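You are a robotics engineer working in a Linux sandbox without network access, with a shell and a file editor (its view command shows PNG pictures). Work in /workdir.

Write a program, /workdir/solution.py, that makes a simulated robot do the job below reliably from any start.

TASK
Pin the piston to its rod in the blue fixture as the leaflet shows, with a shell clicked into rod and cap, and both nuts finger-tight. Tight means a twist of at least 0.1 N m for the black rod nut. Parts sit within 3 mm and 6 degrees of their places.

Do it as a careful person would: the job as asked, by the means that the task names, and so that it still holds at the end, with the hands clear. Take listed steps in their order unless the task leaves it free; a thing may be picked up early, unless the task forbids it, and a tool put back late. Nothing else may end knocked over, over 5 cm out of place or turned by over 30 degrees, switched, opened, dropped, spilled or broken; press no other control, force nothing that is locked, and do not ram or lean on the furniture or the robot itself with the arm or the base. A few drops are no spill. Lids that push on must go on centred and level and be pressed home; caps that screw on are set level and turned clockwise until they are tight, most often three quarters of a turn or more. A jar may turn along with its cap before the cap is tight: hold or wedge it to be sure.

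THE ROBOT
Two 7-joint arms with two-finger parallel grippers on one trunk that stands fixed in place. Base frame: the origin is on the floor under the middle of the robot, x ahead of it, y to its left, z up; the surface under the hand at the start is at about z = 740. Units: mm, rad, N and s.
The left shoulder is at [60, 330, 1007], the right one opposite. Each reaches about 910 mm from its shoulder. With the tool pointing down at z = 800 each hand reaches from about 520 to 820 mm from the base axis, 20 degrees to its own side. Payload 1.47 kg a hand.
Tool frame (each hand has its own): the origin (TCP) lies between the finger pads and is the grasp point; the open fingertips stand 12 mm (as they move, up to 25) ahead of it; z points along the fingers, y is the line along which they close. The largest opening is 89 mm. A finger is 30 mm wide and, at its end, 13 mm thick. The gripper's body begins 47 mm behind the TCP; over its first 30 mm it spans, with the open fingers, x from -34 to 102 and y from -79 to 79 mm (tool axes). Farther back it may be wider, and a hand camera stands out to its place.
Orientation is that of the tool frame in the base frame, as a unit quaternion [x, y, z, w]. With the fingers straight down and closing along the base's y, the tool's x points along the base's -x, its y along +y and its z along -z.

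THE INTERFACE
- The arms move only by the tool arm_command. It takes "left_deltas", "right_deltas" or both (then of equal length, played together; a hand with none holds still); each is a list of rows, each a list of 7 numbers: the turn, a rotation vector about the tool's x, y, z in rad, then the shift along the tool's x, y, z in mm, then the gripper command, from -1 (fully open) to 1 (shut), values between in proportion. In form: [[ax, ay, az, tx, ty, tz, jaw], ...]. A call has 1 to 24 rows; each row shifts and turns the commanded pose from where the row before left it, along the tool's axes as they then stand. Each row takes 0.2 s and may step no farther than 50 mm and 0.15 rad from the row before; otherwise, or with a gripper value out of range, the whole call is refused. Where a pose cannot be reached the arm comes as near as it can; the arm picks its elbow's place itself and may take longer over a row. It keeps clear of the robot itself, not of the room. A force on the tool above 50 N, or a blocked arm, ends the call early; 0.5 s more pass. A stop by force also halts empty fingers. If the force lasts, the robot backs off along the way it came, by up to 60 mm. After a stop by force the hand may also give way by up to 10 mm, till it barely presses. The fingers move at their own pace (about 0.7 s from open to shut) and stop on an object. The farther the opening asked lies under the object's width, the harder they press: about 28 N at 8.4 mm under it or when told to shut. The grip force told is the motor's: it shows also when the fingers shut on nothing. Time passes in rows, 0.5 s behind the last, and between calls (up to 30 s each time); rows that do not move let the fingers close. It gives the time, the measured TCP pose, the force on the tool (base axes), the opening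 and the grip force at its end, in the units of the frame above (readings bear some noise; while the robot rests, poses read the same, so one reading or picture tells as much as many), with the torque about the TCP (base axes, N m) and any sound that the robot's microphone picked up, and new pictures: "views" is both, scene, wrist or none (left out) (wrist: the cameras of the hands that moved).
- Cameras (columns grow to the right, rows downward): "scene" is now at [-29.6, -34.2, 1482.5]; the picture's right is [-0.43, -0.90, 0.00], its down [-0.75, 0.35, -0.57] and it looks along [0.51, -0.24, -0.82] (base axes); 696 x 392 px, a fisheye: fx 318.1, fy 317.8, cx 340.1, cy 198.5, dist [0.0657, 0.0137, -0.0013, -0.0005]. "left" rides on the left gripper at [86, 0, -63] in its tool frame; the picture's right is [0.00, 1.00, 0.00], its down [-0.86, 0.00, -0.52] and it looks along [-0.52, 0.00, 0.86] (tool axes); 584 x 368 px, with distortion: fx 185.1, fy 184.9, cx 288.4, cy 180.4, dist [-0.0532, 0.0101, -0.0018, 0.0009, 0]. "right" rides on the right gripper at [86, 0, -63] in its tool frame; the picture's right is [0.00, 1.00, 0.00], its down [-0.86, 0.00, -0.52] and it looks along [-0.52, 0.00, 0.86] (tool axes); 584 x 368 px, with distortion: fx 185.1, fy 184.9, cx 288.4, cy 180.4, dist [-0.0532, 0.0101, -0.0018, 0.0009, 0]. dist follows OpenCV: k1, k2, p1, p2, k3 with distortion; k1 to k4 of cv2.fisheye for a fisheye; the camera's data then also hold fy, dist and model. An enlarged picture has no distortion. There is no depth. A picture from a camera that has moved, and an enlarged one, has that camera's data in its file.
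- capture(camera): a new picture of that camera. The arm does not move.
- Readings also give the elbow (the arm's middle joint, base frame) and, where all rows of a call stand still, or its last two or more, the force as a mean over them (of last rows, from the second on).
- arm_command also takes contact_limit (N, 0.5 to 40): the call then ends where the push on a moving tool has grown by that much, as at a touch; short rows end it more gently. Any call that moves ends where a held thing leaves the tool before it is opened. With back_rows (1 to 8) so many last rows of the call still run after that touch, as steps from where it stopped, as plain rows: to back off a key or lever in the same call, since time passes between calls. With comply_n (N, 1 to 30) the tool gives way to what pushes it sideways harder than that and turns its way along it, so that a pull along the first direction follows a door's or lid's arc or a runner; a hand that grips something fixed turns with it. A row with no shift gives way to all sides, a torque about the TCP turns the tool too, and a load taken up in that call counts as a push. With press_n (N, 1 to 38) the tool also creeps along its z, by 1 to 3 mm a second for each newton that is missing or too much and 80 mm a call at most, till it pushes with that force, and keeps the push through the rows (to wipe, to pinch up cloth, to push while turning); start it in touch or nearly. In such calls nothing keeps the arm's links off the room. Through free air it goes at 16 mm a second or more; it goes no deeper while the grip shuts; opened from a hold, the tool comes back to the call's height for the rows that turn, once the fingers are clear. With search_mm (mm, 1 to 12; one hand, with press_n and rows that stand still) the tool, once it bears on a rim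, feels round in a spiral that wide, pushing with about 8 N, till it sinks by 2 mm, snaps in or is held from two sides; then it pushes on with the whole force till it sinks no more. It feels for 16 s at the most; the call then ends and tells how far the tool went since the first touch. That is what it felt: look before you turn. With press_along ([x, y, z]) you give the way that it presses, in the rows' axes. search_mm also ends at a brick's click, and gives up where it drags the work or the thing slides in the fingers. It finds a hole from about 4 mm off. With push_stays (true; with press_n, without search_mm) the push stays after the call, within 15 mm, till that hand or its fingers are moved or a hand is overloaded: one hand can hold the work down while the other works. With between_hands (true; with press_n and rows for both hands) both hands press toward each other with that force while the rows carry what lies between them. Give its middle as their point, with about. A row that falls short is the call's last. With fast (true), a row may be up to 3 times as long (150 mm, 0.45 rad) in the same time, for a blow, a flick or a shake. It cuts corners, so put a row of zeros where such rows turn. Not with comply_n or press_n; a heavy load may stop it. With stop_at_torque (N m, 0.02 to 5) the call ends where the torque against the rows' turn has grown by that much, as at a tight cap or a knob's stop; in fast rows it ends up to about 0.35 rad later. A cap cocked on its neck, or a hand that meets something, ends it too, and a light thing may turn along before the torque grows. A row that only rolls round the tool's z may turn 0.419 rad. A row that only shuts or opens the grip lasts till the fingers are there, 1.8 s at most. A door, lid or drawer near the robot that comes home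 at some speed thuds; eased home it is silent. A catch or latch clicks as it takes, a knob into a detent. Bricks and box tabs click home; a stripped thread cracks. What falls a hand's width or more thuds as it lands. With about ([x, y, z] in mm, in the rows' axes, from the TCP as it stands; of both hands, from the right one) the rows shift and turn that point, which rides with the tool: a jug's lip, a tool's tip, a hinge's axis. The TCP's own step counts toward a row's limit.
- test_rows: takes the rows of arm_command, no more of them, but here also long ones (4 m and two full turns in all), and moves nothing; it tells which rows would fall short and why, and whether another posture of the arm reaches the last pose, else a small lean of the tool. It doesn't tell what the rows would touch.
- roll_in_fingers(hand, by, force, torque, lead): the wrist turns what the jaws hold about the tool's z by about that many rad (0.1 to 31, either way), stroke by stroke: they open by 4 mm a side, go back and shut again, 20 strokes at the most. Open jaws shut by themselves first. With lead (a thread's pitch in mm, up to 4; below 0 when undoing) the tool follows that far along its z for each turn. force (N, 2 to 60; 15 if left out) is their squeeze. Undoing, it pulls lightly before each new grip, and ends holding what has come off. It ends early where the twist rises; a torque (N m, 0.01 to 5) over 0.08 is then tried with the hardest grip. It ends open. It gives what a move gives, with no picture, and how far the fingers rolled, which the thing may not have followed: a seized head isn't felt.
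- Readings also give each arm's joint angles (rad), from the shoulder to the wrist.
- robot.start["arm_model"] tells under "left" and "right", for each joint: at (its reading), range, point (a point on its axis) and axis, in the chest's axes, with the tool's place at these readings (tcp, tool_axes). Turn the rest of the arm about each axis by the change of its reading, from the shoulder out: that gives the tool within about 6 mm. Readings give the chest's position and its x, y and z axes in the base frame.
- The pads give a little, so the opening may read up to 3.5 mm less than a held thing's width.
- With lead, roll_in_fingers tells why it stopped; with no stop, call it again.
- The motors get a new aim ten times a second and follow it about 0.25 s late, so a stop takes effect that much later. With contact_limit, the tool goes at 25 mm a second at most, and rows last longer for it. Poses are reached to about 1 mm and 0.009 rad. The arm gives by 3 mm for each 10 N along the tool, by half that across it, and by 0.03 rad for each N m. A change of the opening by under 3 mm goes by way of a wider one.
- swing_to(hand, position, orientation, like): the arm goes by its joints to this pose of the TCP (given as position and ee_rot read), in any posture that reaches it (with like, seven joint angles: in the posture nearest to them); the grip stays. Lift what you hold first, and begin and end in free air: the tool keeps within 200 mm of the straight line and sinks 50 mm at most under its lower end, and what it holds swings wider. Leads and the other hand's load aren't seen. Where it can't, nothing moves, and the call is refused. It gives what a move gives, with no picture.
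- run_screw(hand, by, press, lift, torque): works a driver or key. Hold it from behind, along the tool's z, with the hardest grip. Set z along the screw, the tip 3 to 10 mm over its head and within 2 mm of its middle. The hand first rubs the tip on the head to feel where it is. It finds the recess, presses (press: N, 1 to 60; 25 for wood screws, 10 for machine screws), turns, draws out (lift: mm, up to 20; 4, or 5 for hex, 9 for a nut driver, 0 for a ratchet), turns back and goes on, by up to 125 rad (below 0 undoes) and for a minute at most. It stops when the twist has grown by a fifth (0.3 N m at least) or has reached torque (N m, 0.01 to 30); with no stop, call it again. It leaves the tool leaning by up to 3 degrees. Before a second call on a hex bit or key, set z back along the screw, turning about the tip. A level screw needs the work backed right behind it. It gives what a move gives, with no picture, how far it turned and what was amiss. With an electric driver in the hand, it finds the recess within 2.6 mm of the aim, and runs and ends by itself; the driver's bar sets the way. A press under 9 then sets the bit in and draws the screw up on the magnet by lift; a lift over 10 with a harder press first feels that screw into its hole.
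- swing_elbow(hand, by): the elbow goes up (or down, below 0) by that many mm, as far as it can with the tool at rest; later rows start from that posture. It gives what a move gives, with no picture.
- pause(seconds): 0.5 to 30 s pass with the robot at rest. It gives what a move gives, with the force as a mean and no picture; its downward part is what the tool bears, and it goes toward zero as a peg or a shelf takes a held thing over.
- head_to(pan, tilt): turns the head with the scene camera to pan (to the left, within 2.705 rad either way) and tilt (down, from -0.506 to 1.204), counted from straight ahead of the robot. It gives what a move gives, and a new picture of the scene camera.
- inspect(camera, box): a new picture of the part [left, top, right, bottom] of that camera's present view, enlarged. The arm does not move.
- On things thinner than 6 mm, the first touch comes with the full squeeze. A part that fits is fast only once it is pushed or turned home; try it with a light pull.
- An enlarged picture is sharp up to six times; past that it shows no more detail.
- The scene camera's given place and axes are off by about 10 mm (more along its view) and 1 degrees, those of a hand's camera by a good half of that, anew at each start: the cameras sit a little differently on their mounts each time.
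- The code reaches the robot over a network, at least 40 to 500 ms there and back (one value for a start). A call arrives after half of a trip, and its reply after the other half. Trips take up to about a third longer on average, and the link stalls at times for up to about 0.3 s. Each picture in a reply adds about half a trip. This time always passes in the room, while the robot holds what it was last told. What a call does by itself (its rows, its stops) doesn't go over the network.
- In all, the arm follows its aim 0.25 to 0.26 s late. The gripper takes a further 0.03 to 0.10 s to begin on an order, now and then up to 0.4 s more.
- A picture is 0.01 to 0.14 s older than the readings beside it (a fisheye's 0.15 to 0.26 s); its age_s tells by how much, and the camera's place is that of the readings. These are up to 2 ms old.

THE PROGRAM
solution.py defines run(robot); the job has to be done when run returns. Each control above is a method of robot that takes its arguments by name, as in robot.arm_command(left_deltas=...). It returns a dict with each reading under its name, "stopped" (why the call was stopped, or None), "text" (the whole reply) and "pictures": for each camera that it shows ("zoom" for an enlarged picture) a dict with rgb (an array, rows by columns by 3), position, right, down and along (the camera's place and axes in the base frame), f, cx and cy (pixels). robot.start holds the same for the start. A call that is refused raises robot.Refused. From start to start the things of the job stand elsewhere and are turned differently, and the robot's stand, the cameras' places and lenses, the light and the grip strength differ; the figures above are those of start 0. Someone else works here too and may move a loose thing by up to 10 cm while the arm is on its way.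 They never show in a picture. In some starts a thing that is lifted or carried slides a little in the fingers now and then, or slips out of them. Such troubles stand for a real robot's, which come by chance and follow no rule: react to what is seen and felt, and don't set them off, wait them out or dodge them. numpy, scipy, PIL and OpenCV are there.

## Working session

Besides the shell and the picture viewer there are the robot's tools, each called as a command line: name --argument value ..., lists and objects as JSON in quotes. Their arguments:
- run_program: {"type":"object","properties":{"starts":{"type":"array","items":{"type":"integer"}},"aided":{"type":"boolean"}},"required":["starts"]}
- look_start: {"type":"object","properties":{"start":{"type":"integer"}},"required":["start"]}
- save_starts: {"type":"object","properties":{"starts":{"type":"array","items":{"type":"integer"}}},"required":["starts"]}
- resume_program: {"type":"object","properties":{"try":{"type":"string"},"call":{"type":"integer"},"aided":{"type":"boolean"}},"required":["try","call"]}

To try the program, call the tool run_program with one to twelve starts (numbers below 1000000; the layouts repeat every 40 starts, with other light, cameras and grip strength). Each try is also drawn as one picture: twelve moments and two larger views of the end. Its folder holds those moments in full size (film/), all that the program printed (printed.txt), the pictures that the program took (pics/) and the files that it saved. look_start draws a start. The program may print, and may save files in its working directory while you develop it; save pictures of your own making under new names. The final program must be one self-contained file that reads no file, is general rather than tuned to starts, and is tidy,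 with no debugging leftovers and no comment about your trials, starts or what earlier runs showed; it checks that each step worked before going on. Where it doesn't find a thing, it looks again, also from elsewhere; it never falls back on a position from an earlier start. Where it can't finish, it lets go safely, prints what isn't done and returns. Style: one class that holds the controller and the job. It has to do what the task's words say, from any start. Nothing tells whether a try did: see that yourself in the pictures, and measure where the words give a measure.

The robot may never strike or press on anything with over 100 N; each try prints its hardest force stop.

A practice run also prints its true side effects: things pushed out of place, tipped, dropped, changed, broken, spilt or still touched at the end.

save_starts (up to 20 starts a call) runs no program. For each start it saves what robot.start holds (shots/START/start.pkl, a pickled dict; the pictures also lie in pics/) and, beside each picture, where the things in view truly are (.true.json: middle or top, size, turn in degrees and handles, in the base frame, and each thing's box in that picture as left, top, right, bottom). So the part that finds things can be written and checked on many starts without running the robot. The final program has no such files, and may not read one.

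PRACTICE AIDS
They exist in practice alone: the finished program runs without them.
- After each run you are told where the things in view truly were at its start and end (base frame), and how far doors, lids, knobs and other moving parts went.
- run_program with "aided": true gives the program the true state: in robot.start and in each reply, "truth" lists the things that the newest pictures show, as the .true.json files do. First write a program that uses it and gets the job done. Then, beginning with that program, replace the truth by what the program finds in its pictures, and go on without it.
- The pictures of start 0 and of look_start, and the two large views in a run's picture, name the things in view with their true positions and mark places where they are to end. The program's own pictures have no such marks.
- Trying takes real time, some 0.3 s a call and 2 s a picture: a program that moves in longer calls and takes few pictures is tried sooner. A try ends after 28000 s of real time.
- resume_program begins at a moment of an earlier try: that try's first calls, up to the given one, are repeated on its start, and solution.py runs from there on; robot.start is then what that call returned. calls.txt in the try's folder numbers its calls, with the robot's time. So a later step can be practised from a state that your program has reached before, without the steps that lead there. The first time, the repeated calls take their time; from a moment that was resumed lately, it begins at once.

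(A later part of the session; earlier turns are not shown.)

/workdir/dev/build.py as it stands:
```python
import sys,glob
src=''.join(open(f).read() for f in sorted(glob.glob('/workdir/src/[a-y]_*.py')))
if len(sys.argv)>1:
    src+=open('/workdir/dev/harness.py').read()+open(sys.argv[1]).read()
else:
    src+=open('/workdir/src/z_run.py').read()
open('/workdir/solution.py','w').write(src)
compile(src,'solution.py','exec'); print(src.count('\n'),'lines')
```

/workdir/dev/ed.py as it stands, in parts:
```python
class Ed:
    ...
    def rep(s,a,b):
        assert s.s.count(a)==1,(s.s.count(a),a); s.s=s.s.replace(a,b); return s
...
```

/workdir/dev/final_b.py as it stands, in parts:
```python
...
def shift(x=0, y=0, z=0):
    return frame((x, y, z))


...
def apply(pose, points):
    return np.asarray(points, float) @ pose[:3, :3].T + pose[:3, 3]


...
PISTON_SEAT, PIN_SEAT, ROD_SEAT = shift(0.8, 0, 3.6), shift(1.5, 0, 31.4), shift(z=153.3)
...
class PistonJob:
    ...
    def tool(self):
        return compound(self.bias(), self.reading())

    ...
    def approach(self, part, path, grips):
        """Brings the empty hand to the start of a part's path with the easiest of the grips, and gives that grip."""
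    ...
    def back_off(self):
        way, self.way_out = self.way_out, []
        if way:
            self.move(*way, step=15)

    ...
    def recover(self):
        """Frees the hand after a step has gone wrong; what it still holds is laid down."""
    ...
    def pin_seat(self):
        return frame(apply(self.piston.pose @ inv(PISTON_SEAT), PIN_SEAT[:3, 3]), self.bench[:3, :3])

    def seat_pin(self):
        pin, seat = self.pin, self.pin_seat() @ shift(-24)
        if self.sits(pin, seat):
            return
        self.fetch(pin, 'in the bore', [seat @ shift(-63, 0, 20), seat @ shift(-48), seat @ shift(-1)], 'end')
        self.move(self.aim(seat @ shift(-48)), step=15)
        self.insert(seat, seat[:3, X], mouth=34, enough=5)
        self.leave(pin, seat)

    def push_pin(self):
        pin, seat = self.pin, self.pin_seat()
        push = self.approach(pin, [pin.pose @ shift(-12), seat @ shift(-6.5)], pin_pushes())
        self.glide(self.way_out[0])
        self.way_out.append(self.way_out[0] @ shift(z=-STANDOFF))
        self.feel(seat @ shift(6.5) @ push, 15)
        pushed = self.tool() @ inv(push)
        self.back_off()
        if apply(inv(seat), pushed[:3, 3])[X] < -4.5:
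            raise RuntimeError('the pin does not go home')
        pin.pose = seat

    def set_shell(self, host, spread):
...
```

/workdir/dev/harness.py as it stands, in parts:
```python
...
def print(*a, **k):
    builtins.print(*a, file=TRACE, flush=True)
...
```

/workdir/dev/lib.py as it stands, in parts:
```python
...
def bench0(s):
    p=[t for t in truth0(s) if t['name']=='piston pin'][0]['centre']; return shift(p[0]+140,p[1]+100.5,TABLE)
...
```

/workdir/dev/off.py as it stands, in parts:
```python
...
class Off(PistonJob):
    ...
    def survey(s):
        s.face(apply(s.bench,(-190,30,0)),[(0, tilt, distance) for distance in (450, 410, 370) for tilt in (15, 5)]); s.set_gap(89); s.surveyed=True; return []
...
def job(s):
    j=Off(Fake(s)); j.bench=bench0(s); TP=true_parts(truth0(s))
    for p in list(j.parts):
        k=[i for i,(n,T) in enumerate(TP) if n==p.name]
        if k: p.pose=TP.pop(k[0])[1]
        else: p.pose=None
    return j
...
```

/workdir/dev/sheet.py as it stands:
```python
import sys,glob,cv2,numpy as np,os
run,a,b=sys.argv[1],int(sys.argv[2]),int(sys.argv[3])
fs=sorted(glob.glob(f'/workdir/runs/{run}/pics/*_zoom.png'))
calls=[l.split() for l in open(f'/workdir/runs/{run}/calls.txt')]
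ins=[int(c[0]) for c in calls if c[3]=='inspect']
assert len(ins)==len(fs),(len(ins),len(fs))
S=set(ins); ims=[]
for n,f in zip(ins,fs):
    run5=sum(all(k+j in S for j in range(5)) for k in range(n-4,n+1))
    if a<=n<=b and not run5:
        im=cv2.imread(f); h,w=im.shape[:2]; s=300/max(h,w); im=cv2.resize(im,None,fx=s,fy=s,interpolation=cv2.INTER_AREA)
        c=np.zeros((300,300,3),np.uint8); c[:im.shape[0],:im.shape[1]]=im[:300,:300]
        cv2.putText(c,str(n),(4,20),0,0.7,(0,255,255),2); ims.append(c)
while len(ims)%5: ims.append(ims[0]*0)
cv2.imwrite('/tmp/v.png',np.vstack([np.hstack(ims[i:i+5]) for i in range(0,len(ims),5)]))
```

```bash
cd /workdir && awk '{printf "%s:%d:%s ", $1,$2,substr($4,1,3)}' runs/042_start144/calls.txt | fold -w 4000 | cut -c1-4000 | head -3 | sed 's/:arm/a/g; s/:ins/I/g; s/:swi/S/g' | cut -c1-3000
```

```text
1:5a 2:7S 3:9S 4:11S 5:12S 6:14S 7:15a 8:16I 9:18S 10:20S 11:22S 12:23S 13:24I 14:26S 15:28S 16:29S 17:31S 18:32S 19:33I 20:36S 21:37S 22:39S 23:41S 24:42S 25:44S 26:45I 27:47S 28:49S 29:50S 30:52S 31:52I 32:55S 33:56S 34:58S 35:59S 36:61S 37:63S 38:63I 39:66a 40:67a 41:68I 42:70a 43:70I 44:72a 45:75a 46:77a 47:77I 48:78I 49:78I 50:79I 51:80I 52:113a 53:113I 54:117S 55:118S 56:120S 57:121S 58:123S 59:123I 60:127S 61:128S 62:130S 63:131S 64:133S 65:134S 66:135a 67:136I 68:136I 69:137I 70:138I 71:138I 72:143a 73:144a 74:144I 75:145I 76:146I 77:146I 78:147I 79:151a 80:153a 81:153I 82:154I 83:154I 84:155I 85:156I 86:163a 87:164a 88:164I 89:165I 90:166I 91:166I 92:167I 93:171a 94:173S 95:175S 96:176S 97:177S 98:179S 99:180S 100:182S 101:183S 102:184I 103:186a 104:187a 105:188a 106:190a 107:192a 108:194a 109:195a 110:196I 111:201a 112:201I 113:205a 114:208a 115:209a 116:211a 117:213a 118:214S 119:216S 120:217S 121:219S 122:220S 123:222S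 124:223S 125:225S 126:226S 127:227a 128:228I 129:228I 130:229I 131:230I 132:230I 133:234a 134:240a 135:241S 136:243S 137:244S 138:246S 139:247S 140:249S 141:250S 142:251S 143:253S 144:254S 145:256S 146:257S 147:259S 148:260a 149:261I 150:262a 151:264a 152:265a 153:267a 154:269a 155:271a 156:273a 157:273I 158:276a 159:277S 160:279S 161:280S 162:281S 163:283S 164:285S 165:286S 166:288S 167:289a 168:290I 169:293a 170:294a 171:295a 172:297a 173:299a 174:301a 175:304a 176:306a 177:308a 178:309a 179:311S 180:312S 181:314S 182:315S 183:317a 184:317I 185:320a 186:322S 187:323S 188:325S 189:326S 190:328S 191:329S 192:331S 193:332a 194:332I 195:333I 196:333I 197:334I 198:335I 199:338a 200:340S 201:342S 202:344S 203:345S 204:347S 205:348a 206:349I 207:351a 208:352a 209:353a 210:356a 211:357a 212:359a 213:360a 214:361I 215:365a 216:367S 217:368S 218:370S 219:371S 220:372S 221:374S 222:375S 223:377S 224:378S 225:380S 226:381S 227:382S 228:383a 229:384I 230:387a 231:387I 232:390a 233:391a 234:392a 235:393a 236:397a 237:401a 238:402a 239:404a 240:406S 241:407S 242:409S 243:410S 244:412S 245:413S 246:415S 247:416S 248:417S 249:419S 250:421S 251:421I 252:424a 253:426a 254:426I 255:427I 256:427I 257:428I 258:429I 259:432a 260:434S 261:436S 262:437S 263:438S 264:440S 265:441a 266:442I 267:443a 268:445a 269:446a 270:448a 271:450a 272:451a 273:453a 274:453I 275:464a 276:466S 277:467S 278:469S 279:470S 280:472S 281:473S 282:475S 283:476S 284:477S 285:479S 286:480S 287:482S 288:483S 289:485S 290:486S 291:487S 292:489S 293:490a 294:491I 295:493a 296:493I 297:500a 298:501a 299:502S 300:504S 301:506S 302:507S 303:508S 304:510S 305:511S 306:513S 307:514S 308:516S 309:518S 310:519S 311:521S 312:523a 313:526a 314:527a 315:529a 316:531a 317:533S 318:534S 319:536S 320:538S 321:539S 322:541a 323:541I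 324:542I 325:543I 326:543I 327:544I 328:549a 329:551S 330:553S 331:554S 332:556S 333:557S 334:558a 335:559I 336:560a 337:562a 338:563a 339:565a 340:567a 341:568a 342:570a 343:570I 344:583a 345:585S 346:586S 347:588:sw
i 348:589S 349:591S 350:593S 351:594S 352:596S 353:597S 354:598S 355:600S 356:601S 357:603S 358:604S 359:606a 360:606I 361:608a 362:609a 363:611a 364:612a 365:614a 366:615a 367:616I 368:617a 369:623a 370:625a 371:626a 372:628a 373:630S 374:631S 375:633S 376:634S 377:636S 378:637S 379:639S 380:640S 381:642S 382:643S 383:645S 384:646S 385:647S 386:649S 387:650a 388:651I 389:653a 390:655S 391:656S 392:658S 393:659S 394:661S 395:662S 396:664S 397:665a 398:665I 399:666I 400:667I 401:667I 402:668I 403:672a 404:673S 405:675S 406:676S 407:678S 408:679S 409:681S 410:682a 411:683a 412:689a 413:691a 414:693a 415:695S 416:696S 417:697S 418:699S 419:700S 420:702S 421:703a 422:705a 423:705I 424:706I 425:707I 426:707I 427:708I 428:711a 429:713S 430:715S 431:716S 432:718S 433:719S 434:721S 435:722a 436:723a 437:729a 438:732a 439:733a 440:735S 441:736S 442:738S 443:739S 444:741S 445:742S 446:744a 447:745a 448:746I 449:747I 450:747I 451:748I 452:749I 453:752a 454:754S 455:755S 456:757S 457:758S 458:760S 459:761S 460:762a 461:764a 462:769a 463:771a 464:773a 465:775S 466:776S 467:778S 468:779S 469:781S 470:782S 471:784a 472:785a 473:786I 474:787I 475:787I 476:788I 477:789I 478:792a 479:794S 480:795S 481:797S 482:798S 483:800S 484:801S 485:803a 486:804a 487:810a 488:811a 489:813a 490:814a 491:816S 492:817S 493:819S 494:820S 495:822S 496:823S 497:825a 498:826a 499:827I 500:828I 501:828I 502:829I 503:830I 504:833a 505:835S 506:836S 507:838S 508:839S 509:841S 510:842S 511:844a 512:845a 513:851a 514:853a 515:855a 516:856a 517:859a 518:860S 519:861S 520:863S 521:864S 522:866S 523:867S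 524:869a 525:869I 526:870I 527:871I 528:872I 529:872I 530:875a 531:881a 532:881I 533:883a 534:884a 535:885a 536:888a 537:889a 538:890a 539:892a 540:892I 541:895a 542:897S 543:898S 544:899S 545:901S 546:902a 547:903I 548:904I 549:906a 550:908a 551:909a 552:912a 553:914a 554:916a 555:917a 556:919a 557:920I 558:920I 559:922a 560:924a 561:925a 562:927a 563:929a 564:929I 565:931a 566:932a 567:934S 568:935S 569:937S 570:938S 571:940S 572:942a 573:942I 574:943I 575:943I 576:944I 577:945I 578:948a 579:950S 580:952S 581:953S 582:955S 583:955I 584:957a 585:958a 586:959a 587:962a 588:963a 589:965a 590:966a 591:967I 592:971a 593:971I 594:972I 595:974a 596:976a 597:977a 598:980a 599:982a 600:984a 601:985a 602:987a 603:987I 604:988I 605:990a 606:991a 607:993a 608:995a 609:996a 610:997I 611:998a 612:1000a 613:1001S 614:1003S 615:1004S 616:1006a 617:1006I 618:1007I 619:1008I 620:1008I 621:1009I 622:1016a 623:1018S 624:1019S 625:1021a 626:1021I 627:1023a 628:1024a 629:1026a 630:1028a 631:1029a 632:1031a 633:1033a 634:1033I 635:1036a 636:1038S 637:1039S 638:1040a 639:1041I 640:1044a 641:1047a 642:1048a 643:1050a 644:1052S 645:1054S 646:1055a 647:1055I 648:1056I 649:1057I 650:1057I 651:1058I 652:1065a 653:1067S 654:1068S 655:1070S 656:1072S 657:1073S 658:1075S 659:1076a 660:1077I 661:1079a 662:1080a 663:1081a 664:1083a 665:1085a 666:1087a 667:1089a 668:1089I 669:1094a 670:1095S 671:1097S 672:1098S 673:1100S 67
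i 676:1105S 677:1106a 678:1107I 679:1110a 680:1110I 681:1114a 682:1116a 683:1118a 684:1120a 685:1122S 686:1123S 687:1125S 688:1126S 689:1128S 690:1129a 691:1129I 692:1130I 693:1131I 694:1131I 695:1132I 696:1135a 697:1138a 698:1139S 699:1141S 700:1142S 701:1144S 702:1145S 703:1147S 704:1148S 705:1149S 706:1151S 707:1152S 708:1154a 709:1154I 710:1156a 711:1158a 712:1159a 713:1161a 714:1162a 715:1164a 716:1166a 717:1166I 718:1170a 719:1172S 720:1173S 721:1175S 722:1176S 723:1177S 724:1179S 725:1181S 726:1182S 727:1184a 728:1184I 729:1186I 730:1187a 731:1189a 732:1190a 733:1196a 734:1198a 735:1200a 736:1202a 737:1204S 738:1205S 739:1207S 740:1208S 741:1210S 742:1211S 743:1212S 744:1214S 745:1215S 746:1216I 747:1220a 748:1221a 749:1221I 750:1222I 751:1223I 752:1223I 753:1224I 754:1231a 755:1233S 756:1235S 757:1235I 758:1237a 759:1238a 760:1239a 761:1242a 762:1243a 763:1245a 764:1246a 765:1247I 766:1251a 767:1252I 768:1253I 769:1255a 770:1256a 771:1257a 772:1261a 773:1263a 774:1265a 775:1266a 776:1268a 777:1268I 778:1271a 779:1272a 780:1273a 781:1276a 782:1336:rol 783:1341a 784:1402:rol 785:1406a 786:1422:rol 787:1423a 788:1427a 789:1427I 790:1430S 791:1431S 792:1432S 793:1434a 794:1435I 795:1435I 796:1436I 797:1437I 798:1437I 799:1442a 800:1445S 801:1446S 802:1448S 803:1450S 804:1451S 805:1453S 806:1454a 807:1455I 808:1457a 809:1458a 810:1459a 811:1461a 812:1463a 813:1464a 814:1466a 815:1466I 816:1470a 817:1472S 818:1473S 819:1475S 820:1477S 821:1478S 822:1480S 823:1481S 824:1483a 825:1483I 826:1484I 827:1486a 828:1487a 829:1489a 830:1492a 831:1493a 832:1495a 833:1497a 834:1499a 835:1499I 836:1501a 837:1503a 838:1504a 839:1506a 840:1566:rol 841:1570a 842:1628:rol 843:1633a 844:1648:rol 845:1649a 846:1653a 847:1653I 848:1655a 849:1657a 850:1658I 851:1660a 852:1661a 853:1663a 854:1665a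 855:1677:rol 856:1679a 857:1680a 858:1681I 859:1684S 860:1685S 861:1687S 
```

```bash
cd /workdir && python3 dev/sheet.py 042_start146 250 440 && cp /tmp/v.png /tmp/v146.png && python3 dev/sheet.py 042_start149 280 480 && cp /tmp/v.png /tmp/v149.png && python3 -c "
from PIL import Image
for n in (146,149):
    i=Image.open(f'/tmp/v{n}.png'); print(i.size)"
```

```text
(1500, 1200)
(1500, 1500)
```

View /tmp/v146.png

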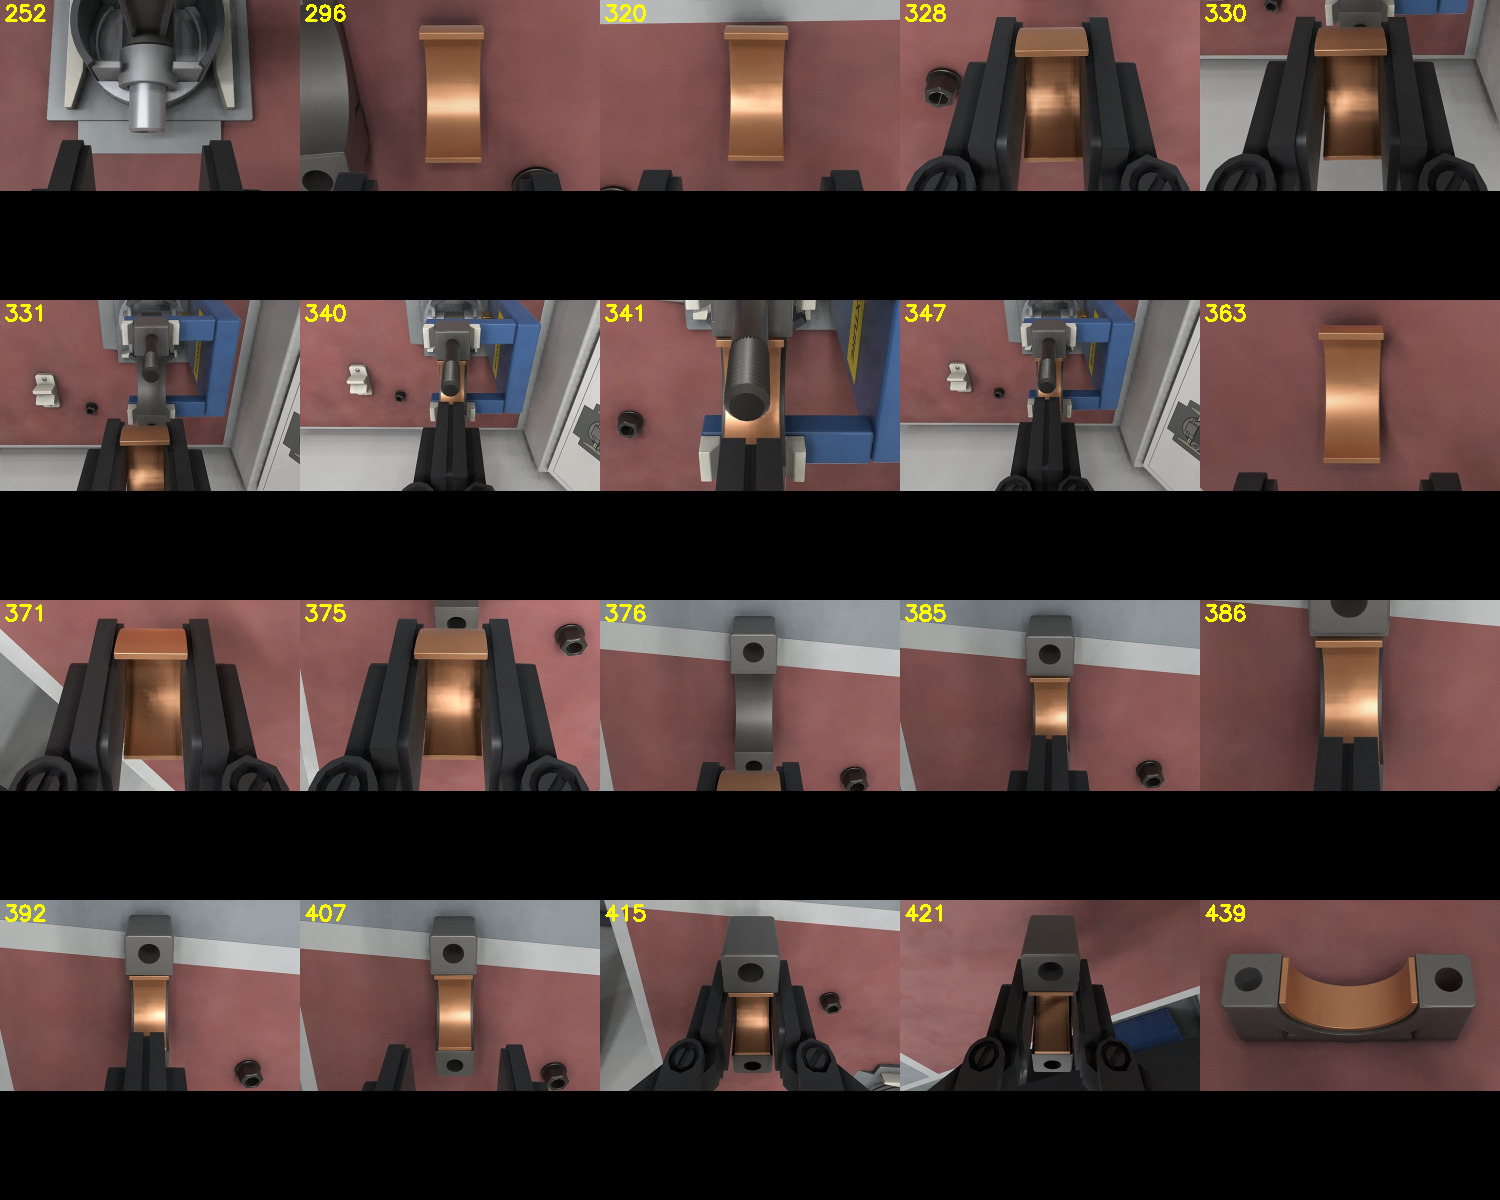

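View /tmp/v149.png

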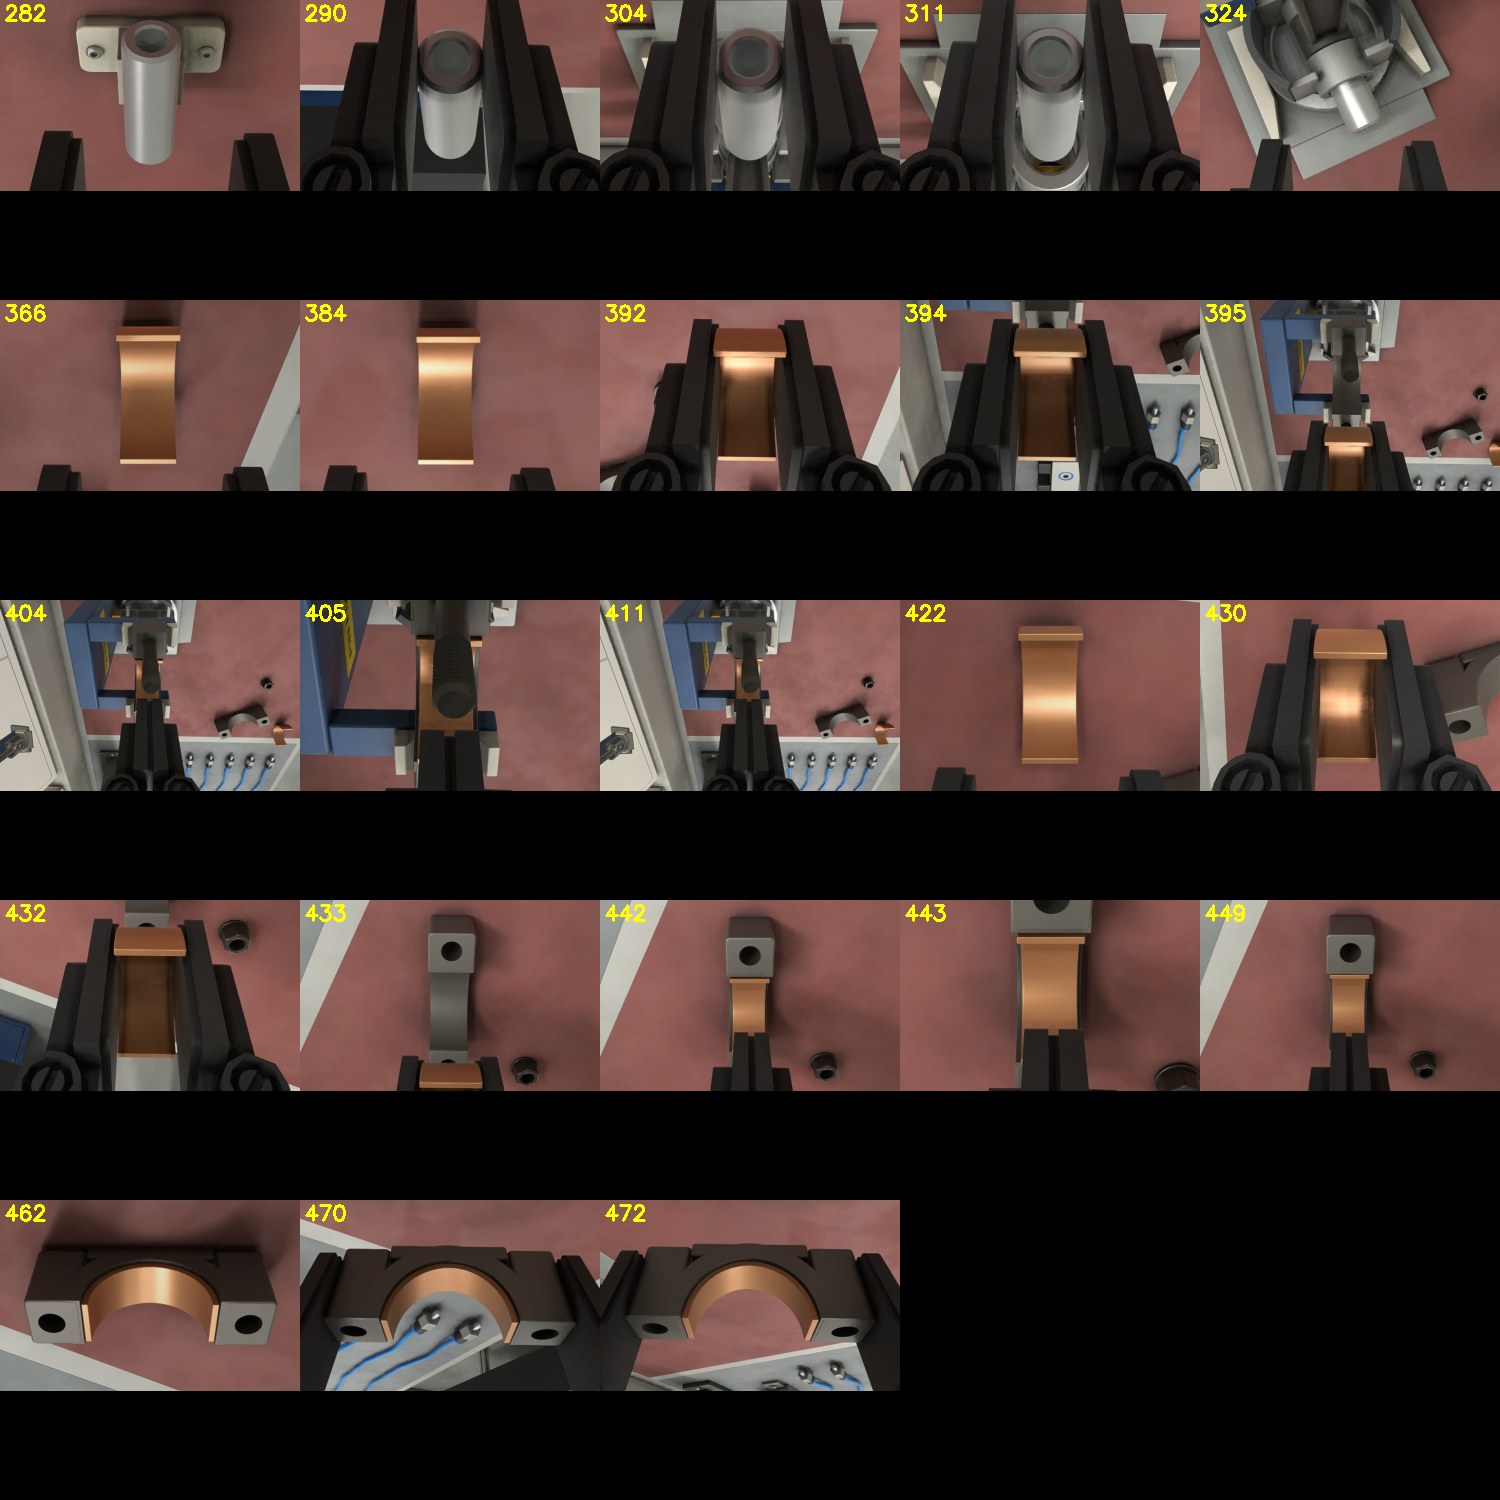

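```bash
cd /workdir && cat dev/off.py dev/o_all.py; grep -n "def pin_pushes" -A14 src/*.py; grep -n "^STANDOFF\|^TOUCHING\|^AGILE" src/*.py; grep -n "def ease" -A22 src/d_arm.py; grep -n "def best_postures" -A32 src/d_arm.py
```

```text
exec(open('/workdir/dev/fake.py').read())
import traceback
def desc(T):
    z=T[:3,2]; x=T[:3,0]; return f"t{np.degrees(np.arccos(np.clip(-z[2],-1,1))):.0f}a{np.degrees(np.arctan2(z[1],z[0])) if z[2]>-.999 else np.degrees(np.arctan2(x[1],x[0])):.0f}{'U' if x[2]>-.01 else 'D'}"
LAST={}
_bent=bent_swings
def bent_swings(*a): LAST['bow']=a[-1]; return _bent(*a)
class Off(PistonJob):
    line=''
    def note(s,*a): pass
    def survey(s):
        s.face(apply(s.bench,(-190,30,0)),[(0, tilt, distance) for distance in (450, 410, 370) for tilt in (15, 5)]); s.set_gap(89); s.surveyed=True; return []
    def measure(s,part,spread,*a,**k):
        if part is s.held: part.in_hand=twist(s.random.normal(0,[.3,.1,.3,.002,.006,.002]))@part.in_hand
        return Record(in_hand=part.in_hand,pose=s.load() if part is s.held else part.pose,share=.9,count=500)
    def pick(s,part,plan):
        s.robot.want=plan.grip.width; s.line+=f' {getattr(plan,"cost",0):.0f}{plan.grip.name[:2]}:{desc(plan.way[1])}'+('>L' if getattr(plan,'laying',1) is not None else '>'+desc(plan.put[-2])); super().pick(part,plan)
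    def set_gap(s,gap):
        s.robot.width=getattr(s.robot,'want',None) if gap==0 else None
        s.robot.want=None if gap==0 else getattr(s.robot,'want',None)
        super().set_gap(gap)
    def feel(s,target,limit,step=1.5):
        if limit==8 and s.held and s.held.name=='piston': target=s.aim(s.bench@PISTON_SEAT)
        s.go([target],20); s.snapped=True; return False
    def press(s,*a,**k): s.reply['text']='it sank'
    def swing(s,*p):
        if s.held and len(p)>2 and 'bow' in LAST: s.line+=f" b{LAST['bow'].round().astype(int).tolist()}".replace(', ',',')
        super().swing(*p)
    def detour(s,a,b,w,m):
        LAST.clear()
        t=time.time(); r=super().detour(a,b,w,m); s.line+=f' {"D" if s.held else "d"}{0 if r is None else 2}'+('' if m==14 else f'({m})'); return r
def job(s):
    j=Off(Fake(s)); j.bench=bench0(s); TP=true_parts(truth0(s))
    for p in list(j.parts):
        k=[i for i,(n,T) in enumerate(TP) if n==p.name]
        if k: p.pose=TP.pop(k[0])[1]
        else: p.pose=None
    return j
def whole(s):
    j=job(s); t0=time.time()
    for label, step in [('room', j.make_room), ('piston', j.seat_piston), ('rod', j.seat_rod), ('pin', j.seat_pin), ('push', j.push_pin), ('shell1', j.line_rod), ('shell2', j.line_cap), ('cap', j.seat_cap),
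                            ('nut1', lambda: j.screw_nut('left')), ('nut2', lambda: j.screw_nut('right')), ('nut3', lambda: j.screw_nut('left'))]:
        j.line+=' |'+label
        for k in range(4):
            try:
                if j.held: j.robot.want=j.grip.width
                j.recover(); j.survey(); step(); break
            except Exception as e:
                j.line+=' TROUBLE '+repr(e)+traceback.format_exc()[-400:]*(not isinstance(e,RuntimeError)); j.distrust_grip()
        else:
            j.line+=' FAIL'; break
    print(s,j.line,f'{time.time()-t0:.0f}s n{j.robot.n}',flush=True); return j
exec(open('/workdir/dev/off.py').read())
for s in map(int,sys.argv[1:]): whole(s)
src/b_models.py:244:def pin_pushes():
src/b_models.py-245-    """Ways of pushing the pin's near end with a corner of the shut fingertips."""
src/b_models.py-246-    return [Record(pose=shift(-28, 0, -1) @ hand_axes(0, tilt) @ shift(-14.3, 0, 0.7 - fingertip(0)) @ turn(Z, side),
src/b_models.py-247-                   width=0.0, opening=0.0, cost=abs(tilt - 40) / 20) for tilt in range(20, 65, 5) for side in (0, 180)]
src/b_models.py-248-
src/b_models.py-249-
src/b_models.py-250-def presses(depth):
src/b_models.py-251-    """Ways of pressing down with the shut fingertips, so far under a part's origin."""
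src/b_models.py-252-    return [Record(pose=shift(z=-depth) @ hand_axes(azimuth, 0) @ shift(z=-fingertip(0)), width=0.0, opening=0.0,
src/b_models.py-253-                   cost=0.0) for azimuth in (90, -90)]
src/b_models.py-254-
src/b_models.py-255-
src/b_models.py-256-def on_tiptoe(point, azimuth, tilt, lean):
src/b_models.py-257-    """A leaning pose of the tool in which the lowest corner of the shut fingertips is at the point."""
src/b_models.py-258-    axes = hand_axes(azimuth, tilt) @ turn(X, lean)
src/e_job.py:11:STANDOFF, LIFT, TRIES = 65, 40, 16
src/e_job.py:13:TOUCHING = -0.2     # the room, as ease rates it, at which a link all but touches
src/e_job.py:14:AGILE = 0.7         # the agility under which the robot may take another posture along rows than is foreseen
86:def ease(arm, joints, obstacles):
87-    """Room for the links, travel in the joints and agility: 0 where they run out, 1 where they are ample."""
88-    flat = joints.reshape(-1, 7)
89-    if len(flat) > 600:
90-        batches = [ease(arm, flat[first:first + 600], obstacles) for first in range(0, len(flat), 600)]
91-        return np.concatenate(batches, 1).reshape(3, *joints.shape[:-1])
92-    tool, points, axes, jacobian = forward(arm, flat)
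93-    elbow, wrist, flange = points[:, 3], points[:, 4], points[:, 6]
94-    forearm, aside = [wrist - back * axes[:, 4] for back in (80, 160, 240)], -70 * axes[:, 3]
95-    links = np.stack([elbow, elbow + aside, (elbow + forearm[2]) / 2 + aside, forearm[2] + aside, *forearm,
96-                      wrist - 40 * axes[:, 5], wrist + 25 * axes[:, 5], flange - 95 * axes[:, 6],
97-                      flange - 30 * axes[:, 6]], 1)
98-    room = (point_distance(links, obstacles).min(2) - (70, 72, 72, 72, 72, 62, 62, 57, 62, 57, 45)).min(1)
99-    hand = (tool[:, None] @ np.array([[0, 0, -10, 1], [95, 0, -80, 1], [0, 55, -65, 1], [0, -55, -65, 1],
100-                                      [0, 0, -130, 1]])[..., None])[..., :3, 0]
101-    upper = np.stack([arm.points[0] + share * (points[:, 2] - arm.points[0]) for share in (0, 0.35, 0.7)], 1)
102-    column = np.broadcast_to(arm.points[0] - np.outer((80, 170, 260), (0, 0, 1)), upper.shape)
103-    for outer, inner, apart in ((hand, np.concatenate([upper, column, links[:, 3:7]], 1), 85),
104-                                (links[:, 7:], np.concatenate([upper, column], 1), 115),
105-                                (links[:, 4:9], arm.points[0] + 70 * axes[:, 1:2], 143)):
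106-        room = np.minimum(room, norm(outer[:, :, None] - inner[:, None], axis=3).min((1, 2)) - apart)
107-    travel = np.minimum(flat - arm.limits[:, 0], arm.limits[:, 1] - flat).min(1)
108-    agility = np.sqrt(np.maximum(np.linalg.eigvalsh(jacobian @ jacobian.swapaxes(1, 2))[:, 0], 0))
119:def best_postures(arm, ways, obstacles, near, least=0.05):
120-    """For each way, the cost of the easiest posture in which the arm can follow it, and its first joint angles.
121-
122-    The ways lie close together, so those that end turned alike are rated once.
123-    """
124-    _, distinct, alike = np.unique(np.round(ways[:, -1, :3, :3].reshape(-1, 9) + 1e-4, 1), True, True, axis=0)
125-    joints, reached = postures(arm, ways[distinct, -1])
126-    cost = np.where(reached, strain(arm, joints, obstacles, least), np.inf)
127-    distance = norm(joints - np.broadcast_to(near, (len(ways), 7))[distinct, None], axis=2)
128-    extra = 0.35 * distance + 0.25 * abs(joints[..., 4])
129-    cost[np.argsort(np.argsort(cost + extra)) >= 4] = np.inf
130-    way, seed = np.nonzero(np.isfinite(cost))
131-    if len(way):
132-        track, kept = follow(arm, joints[way, seed], densify(ways[distinct, ::-1], 35)[way])
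133-        joints[way, seed] = track[:, -1]
134-        cost[way, seed] = np.where(kept, strain(arm, track, obstacles, least), np.inf).max(1)
135-    best = alike, (cost + extra).argmin(1)[alike]
136-    return (cost + extra)[best], pursue(arm, joints[best], ways[:, 0], 3)[0]
```

```bash
cd /workdir && cat dev/fake.py | head -70; cat > dev/o_push.py <<'E'
exec(open('/workdir/dev/off.py').read())
seen=set()
for s in range(40):
    b=bench0(s); key=tuple(np.round(b[:2,3],-1))
    if key in seen: continue
    seen.add(key); out=[]
    j=job(s)
    for p,seat in ((j.piston,PISTON_SEAT),(j.rod,ROD_SEAT)): p.pose=j.bench@seat; p.place='x'
    j.pin.place='x'
    for k in range(4):
        j.pin.pose=j.pin_seat()@shift(-24)
        try:
            j.recover(); j.survey(); j.push_pin(); out.append('ok')
        except Exception as e:
            out.append(repr(e)[:50]+' @'+[f.name+':'+f.line for f in traceback.extract_tb(e.__traceback__) if f.name=='push_pin'][0][:40] if any(f.name=='push_pin' for f in traceback.extract_tb(e.__traceback__)) else traceback.format_exc()[-300:])
    print(s,key,out,flush=True)
E
OMP_NUM_THREADS=1 timeout 500 python3 dev/o_push.py
```

```text
exec(open('/workdir/dev/lib.py').read())
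class Fake:
    class Refused(Exception): pass
    def __init__(s,n):
        s.start=start0(n); s.arm=make_arm(s.start); s.q=np.array(s.start['right_joint angles']); s.r=dict(s.start); s.t=0; s.gap=89.; s.width=None; s.n=0; s.trace=[]
    def rep(s,**k):
        T=forward(s.arm,s.q[None])[0][0]; s.n+=1; s.t+=.8
        s.r.update({'right_position':T[:3,3].tolist(),'right_ee_rot':Rotation.from_matrix(T[:3,:3]).as_quat().tolist(),'right_joint angles':s.q.tolist(),'right_finger_gap':s.gap,'time':s.t,'stopped':None,'text':''}); return dict(s.r,**k)
    def arm_command(s,right_deltas=None,left_deltas=None,**k):
        if left_deltas: s.r['left_position']=[380,380,1100]; return s.rep()
        T=forward(s.arm,s.q[None])[0][0]
        for r in right_deltas:
            assert norm(r[:3])<=.15 and norm(r[3:6])<=50
            T=T@twist(np.r_[r[3:6],r[:3]]); q,m=pursue(s.arm,s.q[None],T[None],4); s.q=np.clip(q[0],s.arm.limits[:,0],s.arm.limits[:,1]); s.t+=.2
            s.gap=max(44.5*(1-r[6]),s.width or 0); s.trace.append(s.q)
        return s.rep()
    def swing_to(s,hand,position,orientation,like):
        T=frame(position,Rotation.from_quat(orientation).as_matrix()); q,m=pursue(s.arm,np.array([like]),T[None],10); assert m[0]<1
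        s.t+=1+abs(q[0]-s.q).max(); s.trace+=list(np.linspace(s.q,q[0],10)); s.q=q[0]; return s.rep()
    def roll_in_fingers(s,**k): return s.rep(text='stopped rose to the torque', **{'fingers rolled': 45})
0 (np.float64(550.0), np.float64(-270.0)) ['ok', 'ok', 'ok', 'ok']
2 (np.float64(600.0), np.float64(-320.0)) ['ok', 'ok', 'ok', 'ok']
6 (np.float64(650.0), np.float64(-270.0)) ['ok', 'ok', 'ok', 'ok']
9 (np.float64(650.0), np.float64(-320.0)) ['ok', 'ok', 'ok', 'ok']
10 (np.float64(700.0), np.float64(-270.0)) ['ok', 'ok', 'ok', 'ok']
11 (np.float64(650.0), np.float64(-370.0)) ['ok', 'ok', 'ok', 'ok']
14 (np.float64(600.0), np.float64(-420.0)) ['ok', 'ok', 'ok', 'ok']
22 (np.float64(600.0), np.float64(-270.0)) ['ok', 'ok', 'ok', 'ok']
32 (np.float64(550.0), np.float64(-370.0)) ['ok', 'ok', 'ok', 'ok']
```

```bash
cd /workdir && grep -n "in the bore\|\.place\b" src/*.py | grep -v g_steps; python3 - <<'E'
exec(open('/workdir/dev/ed.py').read())
with Ed('g_steps.py') as e:
    e.rep("""        pin, seat = self.pin, self.pin_seat()
        push = self.approach(""","""        pin, seat = self.pin, self.pin_seat()
        if pin.place == 'home':
            return
        push = self.approach(""")
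    e.rep("""        pushed = self.tool() @ inv(push)
        self.back_off()
        if apply(inv(seat), pushed[:3, 3])[X] < -4.5:
            raise RuntimeError('the pin does not go home')
        pin.pose = seat
""","""        if (inv(seat) @ self.tool() @ inv(push))[X, 3] < -4.5:
            raise RuntimeError('the pin does not go home')
        pin.place, pin.pose = 'home', seat
        self.back_off()
""")
E
python3 dev/build.py && python3 -m py_compile solution.py && diff dev/final_b.py solution.py; OMP_NUM_THREADS=1 timeout 400 python3 dev/o_all.py 24 0 | cut -c1-700; awk 'length>120' solution.py | wc -l; grep -n "#" solution.py | grep -iv -- "-----" | cut -c1-150 | head -70
```

```text
src/e_job.py:552:        return [part for part in self.parts if not part.place and (part.pose is not None or not seen)]
src/f_handling.py:374:                self.held, part.place = part, None
src/f_handling.py:377:            elif not part.place:
2322 lines
2134a2135,2136
>         if pin.place == 'home':
>             return
2139,2141c2141
<         pushed = self.tool() @ inv(push)
<         self.back_off()
<         if apply(inv(seat), pushed[:3, 3])[X] < -4.5:
---
>         if (inv(seat) @ self.tool() @ inv(push))[X, 3] < -4.5:
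2143c2143,2144
<         pin.pose = seat
---
>         pin.place, pin.pose = 'home', seat
>         self.back_off()
24  |room |piston 20sk:t10a-95U>L D2 8sk:t40a-30U>t40a0U d0 d2 b[0,0,0] |rod 9en:t0a176U>t90a0D b[0,0,0] |pin 9en:t15a180D>t15a-0D D0 D2 |push |shell1 2ed:t0a74U>t0a-90U b[0,0,0] |shell2 6ed:t0a119U>t0a55U b[0,0,0] |cap 20:t20a145D>L 15:t60a-120U>L b[0,0,0] 9:t20a90D>t70a0U b[0,0,0] |nut1 3fl:t0a40U>t0a0U b[0,0,0] |nut2 9fl:t0a-162U>t0a0U b[0,0,0] |nut3 85s n500
0  |room |piston 9sk:t40a-169U>t40a0U D2 |rod 9en:t5a-6D>t95a0D b[0,0,0] |pin 9en:t15a180D>t15a-0D D0 D2 |push |shell1 2ed:t0a-72U>t0a-90U b[0,0,0] |shell2 2ed:t0a90U>t0a71U |cap 21:t10a161D>L 16:t60a-120U>L b[0,0,0] 9:t30a120D>t60a0U b[-23,25,-19] |nut1 7fl:t0a155U>t0a0U b[8,-10,91] |nut2 3fl:t0a-2U>t0a0U |nut3 92s n459
0
309:# Its origin lies on the table under the assembled rod; x runs along the pin, toward the upright.
316:SHELL_DEPTH = 13.3          # so deep do the shut fingertips go into a shell's hollow
317:PITCH, THREAD = 1.25, 8.4   # a nut slips onto its stud until it is so far above the cap
337:    block(-297, 400, -400, 900, -100, 0),                                  # table
338:    block(-900, 600, -400, -227, -100, 900),                               # side wall
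339:    block(121, 400, -400, 900, 0, 85),                                     # ledge
340:    block(0, 100, -400, 900, -20, 500, shift(128, 0, 85) @ turn(Y, 35)),   # leaflets
341:    block(41, 125, 278, 900, 0, 118), block(-52, 6, 337, 900, 0, 50),      # next station
346:# In each part's frame x runs along its bore (the nut's runs along z) and z points up as it stands in the fixture;
347:# cap and shell are drawn hollow side up.
1041:TIGHT = 0.2         # N m
1042:TOUCHING = -0.2     # the room, as ease rates it, at which a link all but touches
1043:AGILE = 0.7         # the agility under which the robot may take another posture along rows than is foreseen
1050:SEATS = dict(   # where a part comes from, its play on the way, and how far off it may sit; in mm and degrees
1075:        self.mount = CAMERA             # from the tool to the camera's given pose
1076:        self.correction = np.eye(4)     # from the camera's given pose to its true one
1077:        self.biases = []                # from the tool's reading to its pose in each picture
1078:        self.aimed = self.tool()        # where the tool comes to rest under the present command
1080:        self.way_out = []               # poses by which the hand leaves the work that it is at
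1081:        self.bench = None               # pose of the fixture
1082:        self.surveyed = False           # whether all that lies on the table is known
1083:        self.backgrounds = {}           # how the bench looked from each lookout at first, without the parts
1086:        self.mishaps = 0                # in the present step
1723:            if part.name == 'nut':  # from afar its wrong pose might pass again
2017:            if norm((self.load() - path[0])[:2, 3]) < 20:   # should it slip here, it may fall into its place
```

```bash
cd /workdir && cp solution.py dev/final_c.py
```

```text
(no output)
```

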